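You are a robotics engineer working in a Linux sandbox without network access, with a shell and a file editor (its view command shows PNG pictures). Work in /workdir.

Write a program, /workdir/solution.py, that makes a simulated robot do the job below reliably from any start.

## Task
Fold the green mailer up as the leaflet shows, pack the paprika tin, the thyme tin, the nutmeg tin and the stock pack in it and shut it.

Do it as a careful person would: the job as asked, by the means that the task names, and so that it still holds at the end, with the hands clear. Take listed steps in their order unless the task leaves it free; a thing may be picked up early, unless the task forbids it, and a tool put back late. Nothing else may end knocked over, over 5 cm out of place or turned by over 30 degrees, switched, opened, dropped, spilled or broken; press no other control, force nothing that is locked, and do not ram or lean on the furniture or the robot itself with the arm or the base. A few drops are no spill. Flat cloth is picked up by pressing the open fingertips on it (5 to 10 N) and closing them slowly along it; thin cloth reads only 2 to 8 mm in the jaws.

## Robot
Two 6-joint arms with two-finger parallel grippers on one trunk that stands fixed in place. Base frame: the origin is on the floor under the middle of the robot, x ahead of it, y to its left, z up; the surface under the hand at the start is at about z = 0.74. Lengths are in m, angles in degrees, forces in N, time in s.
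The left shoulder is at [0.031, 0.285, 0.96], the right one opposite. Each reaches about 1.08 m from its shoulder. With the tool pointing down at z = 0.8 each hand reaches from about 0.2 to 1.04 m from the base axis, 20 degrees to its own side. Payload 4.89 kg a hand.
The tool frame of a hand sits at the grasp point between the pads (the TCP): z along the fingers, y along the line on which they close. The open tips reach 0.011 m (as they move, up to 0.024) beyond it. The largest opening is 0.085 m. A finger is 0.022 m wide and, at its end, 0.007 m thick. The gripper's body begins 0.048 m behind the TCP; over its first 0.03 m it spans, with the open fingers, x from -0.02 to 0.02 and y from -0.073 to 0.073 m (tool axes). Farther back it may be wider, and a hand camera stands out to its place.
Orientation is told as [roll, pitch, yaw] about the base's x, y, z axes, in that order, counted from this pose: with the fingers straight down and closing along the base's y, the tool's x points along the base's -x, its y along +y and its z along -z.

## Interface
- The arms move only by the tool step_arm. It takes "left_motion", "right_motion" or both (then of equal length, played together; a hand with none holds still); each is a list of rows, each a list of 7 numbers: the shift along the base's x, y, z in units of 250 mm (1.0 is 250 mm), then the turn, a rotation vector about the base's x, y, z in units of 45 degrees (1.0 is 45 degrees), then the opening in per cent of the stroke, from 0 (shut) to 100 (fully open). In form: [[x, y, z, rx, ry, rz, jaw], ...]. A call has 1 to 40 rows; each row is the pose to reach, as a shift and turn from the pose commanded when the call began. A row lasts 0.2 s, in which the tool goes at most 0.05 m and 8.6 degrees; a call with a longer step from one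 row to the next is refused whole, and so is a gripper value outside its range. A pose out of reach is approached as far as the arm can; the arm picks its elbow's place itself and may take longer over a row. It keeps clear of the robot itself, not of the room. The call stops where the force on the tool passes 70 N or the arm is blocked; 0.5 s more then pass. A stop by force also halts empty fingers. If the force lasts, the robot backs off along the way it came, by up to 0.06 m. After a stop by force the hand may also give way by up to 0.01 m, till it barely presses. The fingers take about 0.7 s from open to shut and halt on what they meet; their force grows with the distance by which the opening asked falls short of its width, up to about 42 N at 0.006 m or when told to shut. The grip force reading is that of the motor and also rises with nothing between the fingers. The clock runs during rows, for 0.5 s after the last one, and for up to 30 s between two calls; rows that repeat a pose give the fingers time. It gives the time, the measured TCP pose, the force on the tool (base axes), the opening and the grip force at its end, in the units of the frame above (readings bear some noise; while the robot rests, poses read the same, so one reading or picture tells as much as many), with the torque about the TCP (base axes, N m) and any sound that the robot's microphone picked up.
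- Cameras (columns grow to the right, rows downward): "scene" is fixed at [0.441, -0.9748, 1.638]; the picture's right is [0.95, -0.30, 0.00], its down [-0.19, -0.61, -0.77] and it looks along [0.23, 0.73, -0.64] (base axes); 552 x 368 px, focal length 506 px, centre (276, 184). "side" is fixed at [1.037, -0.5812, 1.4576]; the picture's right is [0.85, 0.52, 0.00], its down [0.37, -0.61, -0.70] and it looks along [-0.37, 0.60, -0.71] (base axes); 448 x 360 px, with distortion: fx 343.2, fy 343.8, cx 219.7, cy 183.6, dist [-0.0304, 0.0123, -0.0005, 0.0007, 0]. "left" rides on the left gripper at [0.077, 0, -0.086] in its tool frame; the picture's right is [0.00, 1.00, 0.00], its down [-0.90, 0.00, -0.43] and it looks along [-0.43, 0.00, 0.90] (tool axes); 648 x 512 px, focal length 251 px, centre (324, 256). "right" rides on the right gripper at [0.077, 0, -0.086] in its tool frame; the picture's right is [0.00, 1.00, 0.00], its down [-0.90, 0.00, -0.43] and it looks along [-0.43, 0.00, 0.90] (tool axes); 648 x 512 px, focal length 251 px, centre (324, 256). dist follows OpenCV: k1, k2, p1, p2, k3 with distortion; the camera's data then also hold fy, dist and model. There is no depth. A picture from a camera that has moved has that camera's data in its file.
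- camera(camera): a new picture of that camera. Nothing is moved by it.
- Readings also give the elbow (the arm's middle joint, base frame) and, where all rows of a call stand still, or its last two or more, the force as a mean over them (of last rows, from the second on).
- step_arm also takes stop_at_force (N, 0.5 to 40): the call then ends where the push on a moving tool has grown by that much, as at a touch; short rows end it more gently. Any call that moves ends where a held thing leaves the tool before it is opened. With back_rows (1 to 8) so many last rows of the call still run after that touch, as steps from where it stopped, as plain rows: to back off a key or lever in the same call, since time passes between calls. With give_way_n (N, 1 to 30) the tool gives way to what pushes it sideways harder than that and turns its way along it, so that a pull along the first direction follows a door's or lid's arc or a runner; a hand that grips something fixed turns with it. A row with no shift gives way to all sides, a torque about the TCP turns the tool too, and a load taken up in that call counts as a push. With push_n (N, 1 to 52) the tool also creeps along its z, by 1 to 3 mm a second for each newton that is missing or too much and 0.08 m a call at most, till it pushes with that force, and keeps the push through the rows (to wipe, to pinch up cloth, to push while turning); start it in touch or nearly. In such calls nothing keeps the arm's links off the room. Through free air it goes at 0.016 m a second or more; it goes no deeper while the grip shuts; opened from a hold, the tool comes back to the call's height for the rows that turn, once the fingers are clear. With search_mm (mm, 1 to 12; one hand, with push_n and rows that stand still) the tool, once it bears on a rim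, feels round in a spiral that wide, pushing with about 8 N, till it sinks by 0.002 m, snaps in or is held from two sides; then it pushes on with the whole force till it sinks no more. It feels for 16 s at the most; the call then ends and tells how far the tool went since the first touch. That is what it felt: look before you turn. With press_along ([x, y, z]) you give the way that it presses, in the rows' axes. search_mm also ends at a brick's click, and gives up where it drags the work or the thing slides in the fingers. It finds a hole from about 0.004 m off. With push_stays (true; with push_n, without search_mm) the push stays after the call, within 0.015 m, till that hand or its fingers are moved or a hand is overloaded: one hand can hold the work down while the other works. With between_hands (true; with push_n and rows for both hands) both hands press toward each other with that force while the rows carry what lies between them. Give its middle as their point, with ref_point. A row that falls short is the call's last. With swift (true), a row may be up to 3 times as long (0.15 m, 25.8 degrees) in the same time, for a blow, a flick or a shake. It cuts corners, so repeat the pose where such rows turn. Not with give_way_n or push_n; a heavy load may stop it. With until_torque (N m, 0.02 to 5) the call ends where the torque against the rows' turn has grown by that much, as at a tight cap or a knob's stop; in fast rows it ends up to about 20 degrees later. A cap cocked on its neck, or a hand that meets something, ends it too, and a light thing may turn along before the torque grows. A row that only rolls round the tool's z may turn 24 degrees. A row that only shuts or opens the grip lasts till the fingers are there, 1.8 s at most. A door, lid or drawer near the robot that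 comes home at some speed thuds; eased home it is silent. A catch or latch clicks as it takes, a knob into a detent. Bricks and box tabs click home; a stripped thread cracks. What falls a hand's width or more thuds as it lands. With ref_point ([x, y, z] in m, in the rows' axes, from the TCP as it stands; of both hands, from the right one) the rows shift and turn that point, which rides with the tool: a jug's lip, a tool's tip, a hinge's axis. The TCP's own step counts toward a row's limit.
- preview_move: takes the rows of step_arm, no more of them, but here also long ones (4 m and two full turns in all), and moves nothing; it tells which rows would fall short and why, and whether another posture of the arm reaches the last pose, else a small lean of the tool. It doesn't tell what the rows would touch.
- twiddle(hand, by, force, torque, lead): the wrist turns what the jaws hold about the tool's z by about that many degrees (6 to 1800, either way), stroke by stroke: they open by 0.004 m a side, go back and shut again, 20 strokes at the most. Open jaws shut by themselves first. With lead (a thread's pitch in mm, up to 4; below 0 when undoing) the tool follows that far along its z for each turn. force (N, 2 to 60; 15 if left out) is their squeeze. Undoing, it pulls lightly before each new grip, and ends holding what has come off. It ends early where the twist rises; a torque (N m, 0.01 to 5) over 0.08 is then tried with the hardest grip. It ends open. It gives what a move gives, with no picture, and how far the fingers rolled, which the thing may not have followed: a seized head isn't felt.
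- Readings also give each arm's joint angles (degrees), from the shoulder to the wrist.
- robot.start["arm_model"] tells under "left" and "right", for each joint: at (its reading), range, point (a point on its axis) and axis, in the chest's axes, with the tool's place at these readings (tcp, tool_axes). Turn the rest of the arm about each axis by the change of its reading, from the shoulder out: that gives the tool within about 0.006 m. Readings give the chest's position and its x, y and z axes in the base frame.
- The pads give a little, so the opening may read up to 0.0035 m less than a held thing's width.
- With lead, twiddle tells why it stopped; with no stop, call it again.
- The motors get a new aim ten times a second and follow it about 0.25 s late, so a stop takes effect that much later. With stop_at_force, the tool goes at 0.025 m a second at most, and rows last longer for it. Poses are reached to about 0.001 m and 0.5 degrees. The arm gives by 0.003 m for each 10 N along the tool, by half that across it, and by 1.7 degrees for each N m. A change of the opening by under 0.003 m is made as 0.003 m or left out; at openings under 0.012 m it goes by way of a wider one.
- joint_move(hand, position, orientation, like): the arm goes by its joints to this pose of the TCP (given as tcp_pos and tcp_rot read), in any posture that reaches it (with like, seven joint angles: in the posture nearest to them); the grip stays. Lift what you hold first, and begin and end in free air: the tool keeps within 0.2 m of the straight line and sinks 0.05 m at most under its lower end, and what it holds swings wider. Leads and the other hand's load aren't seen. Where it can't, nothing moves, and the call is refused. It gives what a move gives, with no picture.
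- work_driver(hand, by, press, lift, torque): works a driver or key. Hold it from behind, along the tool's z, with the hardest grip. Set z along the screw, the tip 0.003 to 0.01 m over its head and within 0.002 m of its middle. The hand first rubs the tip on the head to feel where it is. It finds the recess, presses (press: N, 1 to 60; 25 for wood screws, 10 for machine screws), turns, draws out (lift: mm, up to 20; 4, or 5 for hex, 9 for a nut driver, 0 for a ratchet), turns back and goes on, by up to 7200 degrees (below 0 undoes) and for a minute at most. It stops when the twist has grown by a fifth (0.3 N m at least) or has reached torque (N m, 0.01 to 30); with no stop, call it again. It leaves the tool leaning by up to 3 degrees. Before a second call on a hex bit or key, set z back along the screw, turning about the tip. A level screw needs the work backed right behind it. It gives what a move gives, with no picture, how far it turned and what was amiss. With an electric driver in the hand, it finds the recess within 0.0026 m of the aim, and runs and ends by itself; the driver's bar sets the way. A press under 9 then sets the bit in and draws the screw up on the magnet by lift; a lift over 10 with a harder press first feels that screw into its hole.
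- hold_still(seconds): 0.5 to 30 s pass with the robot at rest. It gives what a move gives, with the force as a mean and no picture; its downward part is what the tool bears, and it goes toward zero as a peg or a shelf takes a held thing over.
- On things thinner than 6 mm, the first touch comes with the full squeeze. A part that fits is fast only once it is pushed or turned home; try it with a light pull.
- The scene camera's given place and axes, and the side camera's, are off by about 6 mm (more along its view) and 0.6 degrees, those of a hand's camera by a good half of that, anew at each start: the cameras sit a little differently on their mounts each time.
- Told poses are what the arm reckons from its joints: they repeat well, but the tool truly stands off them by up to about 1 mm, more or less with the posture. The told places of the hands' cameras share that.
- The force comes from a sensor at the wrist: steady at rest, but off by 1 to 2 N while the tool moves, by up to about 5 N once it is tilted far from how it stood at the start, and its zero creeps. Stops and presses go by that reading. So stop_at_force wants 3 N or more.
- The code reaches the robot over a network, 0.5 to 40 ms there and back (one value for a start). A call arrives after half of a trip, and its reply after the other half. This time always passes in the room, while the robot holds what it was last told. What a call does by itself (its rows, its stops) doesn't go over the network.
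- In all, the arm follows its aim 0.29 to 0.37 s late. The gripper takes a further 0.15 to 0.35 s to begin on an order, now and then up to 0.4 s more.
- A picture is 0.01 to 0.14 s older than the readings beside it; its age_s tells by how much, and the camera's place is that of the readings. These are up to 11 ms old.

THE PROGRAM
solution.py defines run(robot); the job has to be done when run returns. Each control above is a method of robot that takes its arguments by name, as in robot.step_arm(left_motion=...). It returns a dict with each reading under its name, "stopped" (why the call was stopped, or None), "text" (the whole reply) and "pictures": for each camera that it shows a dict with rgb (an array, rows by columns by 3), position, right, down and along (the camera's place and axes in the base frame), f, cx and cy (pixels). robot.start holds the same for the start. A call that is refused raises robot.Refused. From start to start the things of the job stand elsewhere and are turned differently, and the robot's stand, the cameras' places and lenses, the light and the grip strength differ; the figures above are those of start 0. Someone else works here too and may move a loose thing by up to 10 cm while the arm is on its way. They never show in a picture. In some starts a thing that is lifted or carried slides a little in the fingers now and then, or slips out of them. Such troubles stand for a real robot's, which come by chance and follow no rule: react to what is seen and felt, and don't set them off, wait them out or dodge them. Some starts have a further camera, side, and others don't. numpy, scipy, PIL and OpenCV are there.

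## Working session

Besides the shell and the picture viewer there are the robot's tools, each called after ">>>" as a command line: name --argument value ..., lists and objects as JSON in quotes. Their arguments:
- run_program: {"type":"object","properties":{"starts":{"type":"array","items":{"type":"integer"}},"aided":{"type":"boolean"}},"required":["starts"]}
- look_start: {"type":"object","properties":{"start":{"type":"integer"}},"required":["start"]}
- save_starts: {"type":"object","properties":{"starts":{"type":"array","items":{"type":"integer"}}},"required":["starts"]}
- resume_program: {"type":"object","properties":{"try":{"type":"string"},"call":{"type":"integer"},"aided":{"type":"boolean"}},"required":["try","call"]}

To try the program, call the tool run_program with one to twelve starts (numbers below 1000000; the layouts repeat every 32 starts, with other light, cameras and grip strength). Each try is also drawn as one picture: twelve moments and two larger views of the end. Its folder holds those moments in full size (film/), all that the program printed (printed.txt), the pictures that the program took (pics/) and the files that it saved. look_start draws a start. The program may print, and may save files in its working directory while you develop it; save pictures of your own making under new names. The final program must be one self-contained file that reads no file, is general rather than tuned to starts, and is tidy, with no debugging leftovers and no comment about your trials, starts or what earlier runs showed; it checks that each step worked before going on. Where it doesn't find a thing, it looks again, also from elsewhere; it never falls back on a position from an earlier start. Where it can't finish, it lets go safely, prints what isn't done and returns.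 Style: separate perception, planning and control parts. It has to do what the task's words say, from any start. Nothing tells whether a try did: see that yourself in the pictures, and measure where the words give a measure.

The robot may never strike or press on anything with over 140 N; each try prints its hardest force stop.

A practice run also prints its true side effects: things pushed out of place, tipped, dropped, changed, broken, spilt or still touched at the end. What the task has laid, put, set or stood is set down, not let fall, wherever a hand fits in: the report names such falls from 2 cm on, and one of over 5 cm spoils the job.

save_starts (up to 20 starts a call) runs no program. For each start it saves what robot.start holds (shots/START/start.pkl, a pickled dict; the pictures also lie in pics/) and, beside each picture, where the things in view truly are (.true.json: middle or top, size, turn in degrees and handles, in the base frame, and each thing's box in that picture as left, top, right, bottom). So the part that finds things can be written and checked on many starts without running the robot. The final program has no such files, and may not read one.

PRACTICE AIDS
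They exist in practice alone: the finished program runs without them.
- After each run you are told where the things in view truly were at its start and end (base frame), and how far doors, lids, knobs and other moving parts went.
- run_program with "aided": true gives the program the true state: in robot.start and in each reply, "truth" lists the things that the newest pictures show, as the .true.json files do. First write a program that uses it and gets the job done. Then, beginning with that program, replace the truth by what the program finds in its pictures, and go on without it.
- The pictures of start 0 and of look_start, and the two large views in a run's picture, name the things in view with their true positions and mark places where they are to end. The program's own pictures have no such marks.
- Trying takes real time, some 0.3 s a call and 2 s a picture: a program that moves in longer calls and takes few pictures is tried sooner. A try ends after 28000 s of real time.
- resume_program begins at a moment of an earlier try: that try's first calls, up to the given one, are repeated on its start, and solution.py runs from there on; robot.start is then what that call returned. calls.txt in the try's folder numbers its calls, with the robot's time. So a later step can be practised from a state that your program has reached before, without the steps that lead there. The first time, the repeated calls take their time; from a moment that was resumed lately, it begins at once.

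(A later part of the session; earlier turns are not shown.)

```bash
cd /workdir; cut -c1-150 runs/042_start4/log.txt | head -215; tail -1 runs/042_start4/log.txt; tail -1 runs/042_start5/log.txt; ls -la --time-style=full-iso runs/042_start*/state_000.pkl
```

```text
=== 0 find the mailer and the things #0 t0 wall 0
  see #6 papri -327,868,0 err -1,1,0
  see #6 nutme 143,766,0 err 0,0,0
  see #6 stock 197,643,-88 err 5,42,27
  see #6 thyme -355,774,0 err 2,1,0
edge Frame(x=np.float64(13.001461558397088), y=np.float64(458.0610898093676), yaw=np.float64(0.25)) mailer -94,625,3 trims [-0.7 -2.1 -5.2  0.2 -0.1 -
#6 survey t8 l(-93,69,251)F(-0,0,0)w85 r(287,52,250)F(0,1,-0)w85 M(-1,2,-0.1)
=== 1 make room on the table #6 t8 wall 23
  see #9 stock 194,603,65 err 2,2,0
  see #12 stock 195,601,65 err 3,0,-0
#13 grip t27 r(289,-37,33)F(-0,1,0)w56 M(-1,2,-0.2)
#14 grip t29 r(289,-37,11)F(0,1,0)w56 M(-1,2,-0.2)
#15 grip t31 r(289,-37,7)F(0,1,0)w31 M(-1,2,-0.2)
#16 deliver t34 r(466,-46,22)F(0,0,0)w31 M(-1,2,-0.1)
#17 deliver t36 r(466,-47,7)F(0,0,0)w31 M(-1,2,-0.1)
#18 deliver t38 r(466,-47,8)F(0,0,0)w38 M(-1,2,-0.1)
#19 deliver t39 r(466,-47,58)F(0,0,-0)w38 M(-1,2,-0.2)
  see #22 nutme 145,770,0 err 2,4,0
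#23 grip t44 r(246,134,35)F(0,0,-0)w72 M(-1,2,-0.2)
#24 grip t45 r(246,134,13)F(0,1,0)w72 M(-1,2,-0.2)
#25 grip t48 r(246,134,8)F(0,1,1)w48 M(-1,2,-0.2)
#26 deliver t50 r(473,119,22)F(-0,1,0)w48 M(-1,2,-0.2)
#27 deliver t52 r(473,119,8)F(-0,-1,1)w48 M(-1,2,-0.2)
#28 deliver t54 r(473,119,9)F(-0,-1,1)w54 M(-1,2,-0.2)
#29 deliver t55 r(472,118,60)F(1,-1,0)w54 M(-1,2,-0.2)
  see #32 papri -325,868,0 err 1,1,0
  see #32 nutme 369,761,0 err -3,-1,0
  see #32 stock 368,598,1 err -3,-2,1
  see #32 thyme -354,773,0 err 3,0,0
LOOK #35 agree 0.86 at(-95,625,2.7) 0.2s err(0.5,-2.1,0.3)
=== 2 fold up the back wall #35 t64 wall 75
#36 slide t66 l(-105,42,10)F(-0,-0,0)w24 r(105,38,10)F(0,1,1)w24 M(0,0,0.0)
#37 slide t68 l(-105,43,3)F(-0,-1,4)w24 r(105,38,3)F(0,-1,4)w24 M(0,0,0.0)
#38 slide t69 l(-105,43,3)F(-1,-1,9)w24 r(104,38,3)F(1,-2,10)w25 M(0,0,0.0)
#39 slide t72 l(1,-45,3)F(-1,1,9)w24 r(210,-58,2)F(-5,3,8)w25 M(96,-81,-3.4)
   stopped #40 stopped in row 3 (right hand): the held thing left the tool; the commanded pose is now the measured one
LOOK #44 agree 0.83 at(7,547,-0.7) 0.2s err(2.4,-2.1,0.2)
#45 slide t78 l(-106,40,10)F(0,0,0)w24 r(105,40,10)F(-0,0,0)w24 M(0,0,-0.0)
#46 slide t80 l(-105,39,3)F(-0,-1,5)w24 r(105,40,3)F(0,-1,5)w24 M(0,0,-0.0)
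#47 slide t81 l(-105,39,3)F(-1,-2,9)w24 r(105,40,3)F(1,-2,10)w24 M(0,0,-0.0)
#48 slide t83 l(-99,29,3)F(-2,4,10)w24 r(111,34,3)F(-2,3,11)w24 M(6,-8,0.9)
LOOK #52 agree 0.85 at(13,539,0.1) 0.2s err(1.7,-1.4,0.1)
#53 lift_lid t91 l(-40,-108,14)F(0,-0,0)w0 r(115,266,39)F(2,4,2)w0 M(0,0,0.0)
#54 lift_lid t93 l(-41,-108,-4)F(-1,-0,3)w0 M(0,-2,0.0) tilt13 FW=-4
#55 lift_lid t95 r(61,267,25)F(3,3,3)w0 M(0,-2,0.0) tilt13
#56 lift_lid t96 l(-40,-108,7)F(0,0,-0)w0 M(0,-1,0.0) tilt8
#57 lift_lid t97 l(-40,-95,45)F(0,-0,-0)w0 M(0,-1,0.0) tilt8
#58 holding t101 l(-25,-10,14)F(-0,-0,1)w85 M(0,-1,0.0) tilt6 FW=-0
#59 holding t102 l(-25,-10,9)F(1,-0,1)w85 M(0,-1,0.0) tilt2 BW=6 L=5
#61 lift_lid t108 r(63,5,186)F(2,4,1)w0 M(0,-1,0.0) BW=103 L=10
#62 lift_lid t113 r(195,233,100)F(2,3,2)w0 M(0,-1,0.2) BW=44 L=1
#63 lift_lid t115 r(220,121,139)F(2,3,2)w0 M(0,-1,0.2)
LOOK #67 agree 0.82 at(12,538,0.3) 0.8s err(1.5,-1.3,0.3) BW=44/44
#68 holding t124 l(-150,-25,14)F(1,-0,1)w45 M(0,0,0.0)
#69 holding t125 l(-150,-25,9)F(1,-0,2)w45 M(0,0,0.0)
#71 fold_to t131 r(195,232,102)F(3,3,2)w0 M(-1,0,0.0)
#72 fold_to t135 r(62,-34,171)F(2,3,1)w0 M(-1,0,0.0) L=7
#73 fold_to t138 r(-22,47,45)F(3,3,2)w0 M(-1,0,0.0) BW=119 L=1
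#74 fold_to t139 r(-22,26,35)F(3,15,12)w0 M(0,-3,-1.0) BW=141 LBE=-7 RBE=-6
#76 fold_to t148 r(-23,81,41)F(2,2,0)w0 M(0,-4,-1.3) BW=93
#77 fold_to t151 r(229,80,120)F(2,2,0)w0 M(0,-4,-1.3)
   stopped #78 stopped in row 3 (left hand): the held thing left the tool; the commanded pose is now the measured one
LOOK #82 agree 0.80 at(13,534,-1.1) 0.6s err(1.9,-0.9,0.1) BW=83/93
=== 3 fold up the front wall #82 t157 wall 212
#83 holding t160 l(-35,12,14)F(0,-0,0)w85 M(0,0,0.0) BW=84
#84 holding t162 l(-35,12,4)F(-0,-0,1)w85 M(0,0,0.0)
#86 fold_to t166 r(61,-120,-36)F(1,1,2)w0 M(0,0,0.1)
#87 fold_to t173 r(60,-45,45)F(1,-3,2)w0 M(-0,1,0.2) FW=117
#88 fold_to t174 r(61,-22,30)F(2,-10,11)w0 M(-0,2,0.6) FW=144 LFE=-19 RFE=-19
#90 fold_to t182 r(61,-81,40)F(0,2,2)w0 M(-0,2,0.6) FW=86 LFE=-12 RFE=-12
#91 fold_to t184 r(120,-111,100)F(-0,1,2)w0 M(-0,2,0.6)
LOOK #95 agree 0.54 at(12,536,-0.3) 0.5s err(1.2,-1.3,0.4) FW=85/86 BW=93/83
LOOK #95 agree 0.31 at(13,559,-0.5) 0.6s err(1.5,22.2,0.2) FW=51/86 BW=93/83
=== 4 fold in the ears #95 t187 wall 260
#96 holding t193 l(-40,-12,14)F(1,0,0)w0 M(0,0,-0.1)
#97 holding t195 l(-40,-13,7)F(1,0,1)w0 M(0,0,-0.0)
#99 fold_ears t198 r(150,97,20)F(2,3,2)w0 M(0,0,0.0)
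#100 fold_ears t201 r(102,20,17)F(3,2,2)w0 M(0,0,0.0) RBE=99
#101 fold_ears t203 r(70,31,16)F(1,1,2)w0 M(0,0,0.0) BW=80 RBE=150
#103 fold_ears t211 r(163,33,33)F(2,3,2)w0 M(0,0,0.0) RBE=88
#104 fold_ears t214 r(150,-98,20)F(2,1,1)w0 M(0,0,0.0)
#105 fold_ears t216 r(102,-20,15)F(2,1,0)w0 M(0,0,0.0) RFE=102
#106 fold_ears t217 r(70,-30,16)F(2,2,0)w0 M(0,0,0.0) FW=83 RFE=153
#108 fold_ears t225 r(165,-33,31)F(1,1,1)w0 M(0,0,0.0) RFE=89
LOOK #112 agree 0.72 at(13,536,-0.5) 1.3s err(2.3,-1.3,0.2) FW=89/82 BW=79/80 RFE=87/89 RBE=85/88
LOOK #112 agree 0.72 at(13,536,-0.5) 0.8s err(2.3,-1.3,0.2) FW=89/82 BW=79/80 RFE=87/89 RBE=85/88
#113 holding t237 r(39,-12,14)F(1,2,2)w0 M(0,0,-0.1)
#114 holding t239 r(39,-12,7)F(1,2,2)w0 M(0,0,-0.1)
#116 fold_ears t242 l(-150,97,20)F(1,0,0)w0 M(0,0,-0.0)
#117 fold_ears t246 l(-101,21,17)F(-0,-1,1)w0 M(0,0,-0.0) BW=86 LBE=100
#118 fold_ears t247 l(-70,31,17)F(-0,-1,-0)w0 M(0,0,-0.0) BW=80 LBE=150
#120 fold_ears t255 l(-163,34,33)F(2,-1,1)w0 M(0,0,-0.0) LBE=88
#121 fold_ears t258 l(-150,-98,20)F(1,-0,0)w0 M(0,0,-0.0)
#122 fold_ears t260 l(-102,-20,16)F(-0,0,1)w0 M(0,0,-0.0) FW=86 LFE=103
#123 fold_ears t262 l(-70,-29,16)F(-0,0,-0)w0 M(0,0,-0.0) FW=83 LFE=152
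#125 fold_ears t269 l(-164,-33,31)F(1,0,0)w0 M(0,0,-0.0) LFE=89
LOOK #129 agree 0.69 at(13,536,-0.3) 1.6s err(2.5,-0.6,0.4) FW=90/82 BW=79/80 LFE=86/89 LBE=85/88
LOOK #129 agree 0.69 at(13,536,-0.3) 0.8s err(2.5,-0.6,0.4) FW=90/82 BW=79/80 LFE=86/89 LBE=85/88
=== 5 roll in the side walls #129 t274 wall 394
  see #132 papri -326,869,0 err 0,2,0
  see #132 nutme 369,762,0 err -3,-0,0
  see #132 stock 368,599,1 err -3,-1,1
  see #132 thyme -355,774,0 err 2,1,0
LOOK #135 agree 0.75 at(13,537,-0.3) 0.2s err(2.0,-0.3,0.4)
#136 slide t288 l(-169,13,11)F(0,0,-0)w24 r(171,16,10)F(-0,0,0)w24 M(0,0,0.0)
#137 slide t289 l(-169,14,3)F(0,-1,4)w24 r(171,16,3)F(0,-0,8)w24 M(0,0,0.0)
#138 slide t291 l(-169,14,3)F(-1,-2,10)w24 r(171,16,3)F(1,-1,10)w24 M(0,0,0.0)
#139 slide t293 l(-168,-31,3)F(1,4,8)w24 r(172,-24,3)F(-0,4,8)w24 M(1,-38,0.9)
LOOK #143 agree 0.61 at(13,498,0.7) 0.2s err(1.3,-1.4,0.5)
LOOK #143 agree 0.62 at(13,498,0.7) 0.2s err(1.2,-1.4,0.5)
#144 slide t300 l(-170,16,10)F(0,0,0)w24 r(169,14,10)F(0,0,1)w24 M(0,0,0.0)
#145 slide t301 l(-170,16,3)F(-0,-1,5)w24 r(170,14,3)F(-0,-1,6)w24 M(0,0,0.0)
#146 slide t303 l(-170,16,3)F(-0,-1,11)w24 r(169,14,3)F(0,-1,11)w24 M(0,0,0.0)
#147 slide t304 l(-170,11,3)F(1,4,9)w24 r(171,11,3)F(-1,4,10)w24 M(1,-5,0.0)
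LOOK #151 agree 0.64 at(14,492,0.8) 0.1s err(1.1,-0.5,0.6)
LOOK #151 agree 0.64 at(14,492,0.8) 0.1s err(1.1,-0.6,0.6)
#152 holding t312 l(-40,-11,14)F(1,0,0)w0 M(0,0,-0.1)
#153 holding t314 l(-40,-11,7)F(1,-0,1)w0 M(0,0,-0.1)
#155 roll_side t318 r(179,-57,-31)F(0,1,2)w0 M(0,0,0.1)
#156 roll_side t320 r(179,-57,8)F(1,-0,1)w0 M(0,1,0.6) ROW=17
#157 roll_side t322 r(127,-57,70)F(2,1,2)w0 M(0,2,0.9) ROW=78
#159 roll_side t325 r(178,-57,15)F(-0,1,2)w0 M(0,2,0.9) ROW=38
#160 roll_side t327 r(240,-71,35)F(1,1,2)w0 M(0,2,0.8)
#161 roll_side t329 r(191,-1,42)F(2,3,2)w0 M(0,2,0.9)
#162 roll_side t331 r(107,-1,78)F(3,4,2)w0 M(0,2,0.9) ROW=89
#163 roll_side t334 r(79,-0,63)F(9,-2,16)w0 M(0,2,0.9) RFE=127 RBE=110 ROW=94 RWT=69 RIW=18
#165 roll_side t339 r(190,-1,43)F(2,3,2)w0 M(0,2,0.9) RFE=89 ROW=52 RWT=37 RIW=7
#166 roll_side t340 r(191,-1,44)F(2,3,2)w48 M(0,2,0.9)
#167 roll_side t342 r(149,-1,48)F(2,3,2)w57 M(0,2,1.0) RBE=88
#168 roll_side t344 r(121,-1,53)F(3,3,2)w66 M(0,2,1.0) ROW=74 RWT=40
#169 roll_side t345 r(94,-1,51)F(3,2,2)w66 M(0,2,1.0) RBE=93 ROW=90 RWT=50
#170 roll_side t347 r(80,-0,44)F(1,2,3)w64 M(0,2,1.0) RWT=67 RIW=22
#171 roll_side t349 r(78,-0,32)F(1,0,4)w59 M(0,2,1.0) RBE=96 RWT=70 RIW=42
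#172 roll_side t350 r(81,-1,26)F(-1,1,3)w47 M(0,2,1.0) RFE=92 RWT=67 RIW=64
#173 roll_side t351 r(88,-1,21)F(-2,1,2)w44 M(0,2,1.0) RBE=92 RIW=79
#174 roll_side t352 r(94,-0,19)F(-1,1,2)w41 M(0,2,1.0) RFE=89 RIW=88
#175 roll_side t354 r(97,-1,18)F(-1,0,1)w35 M(0,3,1.0) RBE=90 RIW=96
#176 roll_side t355 r(97,-1,18)F(0,1,3)w26 M(0,3,1.0) RFE=92 RBE=92 RWT=64 RIW=102
#177 roll_side t358 r(98,-1,18)F(1,-1,0)w20 M(0,3,1.0) RIW=106
#178 roll_side t359 r(98,-1,19)F(0,-1,-2)w14 M(0,3,1.0) RIW=113
#179 roll_side t361 r(100,-1,19)F(-0,3,-1)w10 M(0,3,1.0) RFE=90 RIW=118
#180 roll_side t362 r(99,-1,20)F(-6,4,-2)w12 M(0,3,0.9) RWT=60
#181 roll_side t364 r(100,-1,20)F(-4,0,-2)w9 M(0,3,0.9)
#182 roll_side t366 r(100,-1,21)F(-1,-0,1)w35 M(0,3,0.9) RBE=89 RIW=102
#183 roll_side t368 r(101,0,92)F(-0,-0,1)w35 M(0,3,0.8) RWT=39 RIW=69
#184 roll_side t370 r(99,-0,68)F(0,1,1)w0 M(0,3,0.9) ROW=52 RIW=73
#185 roll_side t372 r(99,1,62)F(0,1,3)w0 M(0,3,0.9) RWT=41 RIW=77
#186 roll_side t372 r(99,-1,94)F(-0,1,1)w0 M(0,3,0.8) RIW=69
#187 roll_side t374 r(99,28,68)F(1,1,2)w0 M(0,3,0.9) RIW=72
#188 roll_side t376 r(99,27,62)F(-0,0,4)w0 M(0,3,0.9) RIW=78
#189 roll_side t377 r(99,27,94)F(0,1,1)w0 M(0,3,0.9) BW=83 RIW=69
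#190 roll_side t379 r(99,-23,68)F(-1,1,1)w0 M(0,3,0.9) RIW=74
#191 roll_side t381 r(99,-22,62)F(0,1,1)w0 M(0,3,0.9) RIW=78
#192 roll_side t382 r(99,-23,94)F(-1,1,0)w0 M(0,3,0.9) RIW=69
LOOK #196 agree 0.54 at(13,491,0.7) 1.0s err(0.3,-4.0,-0.3) ROW=60/50 RWT=54/39 RIW=30/69
LOOK #196 agree 0.59 at(13,491,0.8) 0.9s err(0.2,-3.7,-0.2) ROW=47/50 RWT=69/39 RIW=27/69
#197 holding t393 l(-40,-11,14)F(1,-0,1)w0 M(0,0,0.1)
#198 holding t395 l(-40,-11,7)F(1,0,1)w0 M(0,0,0.1)
#200 roll_side t398 r(191,-0,45)F(2,4,3)w48 M(0,0,0.1)
#201 roll_side t400 r(149,-0,48)F(3,3,2)w56 M(0,0,0.1)
#202 roll_side t402 r(121,0,52)F(3,3,2)w66 M(0,0,0.1)
#203 roll_side t404 r(94,0,51)F(3,3,2)w66 M(0,0,0.1) ROW=66
#204 roll_side t405 r(80,0,44)F(4,2,-0)w64 M(0,0,0.1) ROW=84
#205 roll_side t406 r(78,1,33)F(3,2,0)w60 M(0,0,0.1) RIW=74
#206 roll_side t408 r(81,0,25)F(1,1,1)w47 M(0,0,0.1) ROW=89 RWT=48 RIW=86
#207 roll_side t409 r(88,1,21)F(-0,2,1)w43 M(0,0,0.1) RWT=51 RIW=95
#208 roll_side t410 r(93,0,19)F(-1,0,0)w40 M(0,0,0.1) RIW=101
#209 roll_side t412 r(97,1,18)F(-1,1,1)w35 M(0,0,-0.0) RWT=56 RIW=105
#210 roll_side t413 r(98,0,18)F(2,1,4)w26 M(0,0,-0.0) RIW=110
   stopped #211 stopped in row 4 (right hand): the held thing left the tool; the commanded pose is now the measured one
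#212 roll_side t416 r(98,0,19)F(2,-0,3)w19 M(0,0,0.1) RIW=114
   stopped #213 stopped in row 3 (right hand): the held thing left the tool; the commanded pose is now the measured one
#214 roll_side t418 r(98,-0,19)F(-0,1,1)w14 M(0,0,-0.0) RWT=58
#215 roll_side t420 r(99,-0,20)F(-0,2,1)w10 M(0,0,-0.0) RIW=119
#216 roll_side t421 r(99,-0,20)F(-7,3,-2)w11 M(0,0,-0.0)
#217 roll_side t423 r(100,-0,20)F(-3,0,-0)w9 M(0,0,-0.0)
#218 roll_side t425 r(100,-1,21)F(-1,-0,2)w35 M(0,0,-0.2) RIW=103
#219 roll_side t426 r(101,-1,92)F(-0,0,-0)w35 M(0,0,-0.2) RWT=38 RIW=71
#220 roll_side t428 r(99,-0,68)F(-0,1,2)w0 M(0,1,-0.2) ROW=52
#221 roll_side t430 r(100,0,62)F(-0,-0,3)w0 M(0,1,-0.0) RIW=78
#222 roll_side t430 r(99,-0,94)F(-0,0,1)w0 M(0,1,-0.0) RIW=71
#223 roll_side t432 r(99,28,68)F(0,1,1)w0 M(0,1,-0.0)
#224 roll_side t434 r(99,28,62)F(0,-1,4)w0 M(0,1,-0.0) RIW=78
#225 roll_side t435 r(99,27,95)F(-0,1,0)w0 M(0,1,-0.0) RIW=71
#226 roll_side t436 r(99,-23,68)F(0,1,1)w0 M(0,1,-0.0) RIW=73
#227 roll_side t438 r(99,-23,62)F(-0,-1,2)w0 M(0,1,-0.0) RFE=86 ROW=50 RIW=78
#228 roll_side t439 r(99,-22,95)F(0,0,1)w0 M(0,1,-0.0) RIW=71
LOOK #232 agree 0.65 at(15,494,1.5) 1.0s err(2.0,-0.5,0.4) ROW=72/50 RWT=64/39 RIW=29/71
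LOOK #232 agree 0.65 at(15,494,1.5) 0.9s err(1.9,-0.6,0.4) ROW=71/50 RWT=65/39 RIW=29/71
#233 holding t450 l(-40,-12,14)F(1,0,1)w0 M(0,0,-0.0)
#234 holding t452 l(-40,-12,7)F(1,0,2)w0 M(0,0,-0.0)
#236 roll_side t456 r(190,-1,44)F(2,3,2)w48 M(0,0,-0.0)
#237 roll_side t457 r(149,-1,48)F(3,3,2)w56 M(0,0,-0.0)
#238 roll_side t459 r(120,-1,53)F(2,3,3)w66 M(0,0,0.1)
#239 roll_side t460 r(94,-1,52)F(3,3,2)w66 M(0,0,0.1) ROW=67
#240 roll_side t461 r(81,-1,44)F(3,2,-0)w64 M(0,1,0.1) ROW=83
#241 roll_side t463 r(78,-0,33)F(3,2,0)w60 M(0,1,-0.0) RIW=75
#242 roll_side t464 r(81,-0,25)F(1,1,0)w53 M(0,1,-0.0) RWT=11 RIW=107
#243 roll_side t466 r(87,0,20)F(-2,2,-2)w50 M(0,1,-0.0) ROW=86 RWT=-2 RIW=131
#244 roll_side t468 r(91,-0,17)F(-9,2,-5)w50 M(1,1,-0.0) RFE=89 RIW=135
#245 roll_side t469 r(93,-0,17)F(-13,1,-5)w50 M(2,1,-0.2)
#246 roll_side t471 r(93,-0,17)F(-15,2,-5)w50 M(3,1,-0.2)
#247 roll_side t472 r(92,-1,18)F(-19,2,-7)w50 M(4,1,-0.8) RIW=130
#248 roll_side t473 r(92,-0,20)F(-19,1,-5)w50 M(6,1,-0.8)
#249 roll_side t475 r(92,-0,22)F(-23,4,-2)w50 M(7,1,-0.8) ROW=82 RIW=126
#250 roll_side t476 r(93,-0,23)F(-26,2,1)w50 M(7,2,-0.8)
#251 roll_side t478 r(94,-0,24)F(-17,2,-1)w51 M(7,2,-0.8) RWT=0
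#252 roll_side t480 r(93,-1,23)F(-3,2,1)w50 M(7,2,-0.9) FW=86 BW=86 RWT=-5
#253 roll_side t482 r(97,-1,91)F(-12,1,-11)w56 M(9,2,-1.1) tilt16 LOW=16 RFE=85 RBE=85 ROW=59 RWT=10 RIW=109
#254 roll_side t484 r(100,-0,72)F(-1,2,-6)w56 M(11,2,-1.1) tilt10 LOW=10 ROW=64 RWT=2
#255 roll_side t486 r(100,-0,56)F(-1,2,-6)w56 M(12,2,-1.1) tilt5 LOW=5 ROW=70
#256 roll_side t487 r(99,-1,98)F(-4,2,-8)w56 M(8,2,-1.1) tilt18 LOW=18 ROW=49 RWT=7
#257 roll_side t488 r(99,24,72)F(1,-8,-5)w56 M(13,15,5.0) tilt9 LOW=10 ROW=66 RWT=1
#258 roll_side t490 r(99,24,56)F(1,-8,-6)w56 M(14,15,5.6) tilt5 LOW=5 ROW=73
#259 roll_side t492 r(98,24,98)F(-2,-8,-8)w56 M(9,15,5.2) tilt17 LOW=17 ROW=52 RWT=5
END #273 t513 wall 810
END #297 t534 wall 845
-rw-r--r-- 1 agent agent 3378 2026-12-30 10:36:22.771370401 +0000 runs/042_start4/state_000.pkl
-rw-r--r-- 1 agent agent 3319 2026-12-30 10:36:22.974659363 +0000 runs/042_start5/state_000.pkl
```

```bash
cd /workdir && ls && wc -l src/*.py && ls -d */ && ls runs 2>/dev/null | tail -5
```

```text
base.py
build
dev.py
e1.py
e2.py
e3.py
ed.py
geo.py
lg
mock.py
model.py
mont.py
ortho_all.py
ortho_hands.py
pics
pv_fit.py
pv_q.pkl
resume.py
runs
scan.py
shots
solution.py
src
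start0
steps.py
t_flat.py
truth_tab.py
  212 src/1_geometry.py
  351 src/2_perception.py
  523 src/3_planning.py
  513 src/4_control.py
  114 src/devwrap.py
 1713 total
pics/
runs/
shots/
src/
start0/
039_start30
040_start30
041_start30
042_start4
042_start5
```

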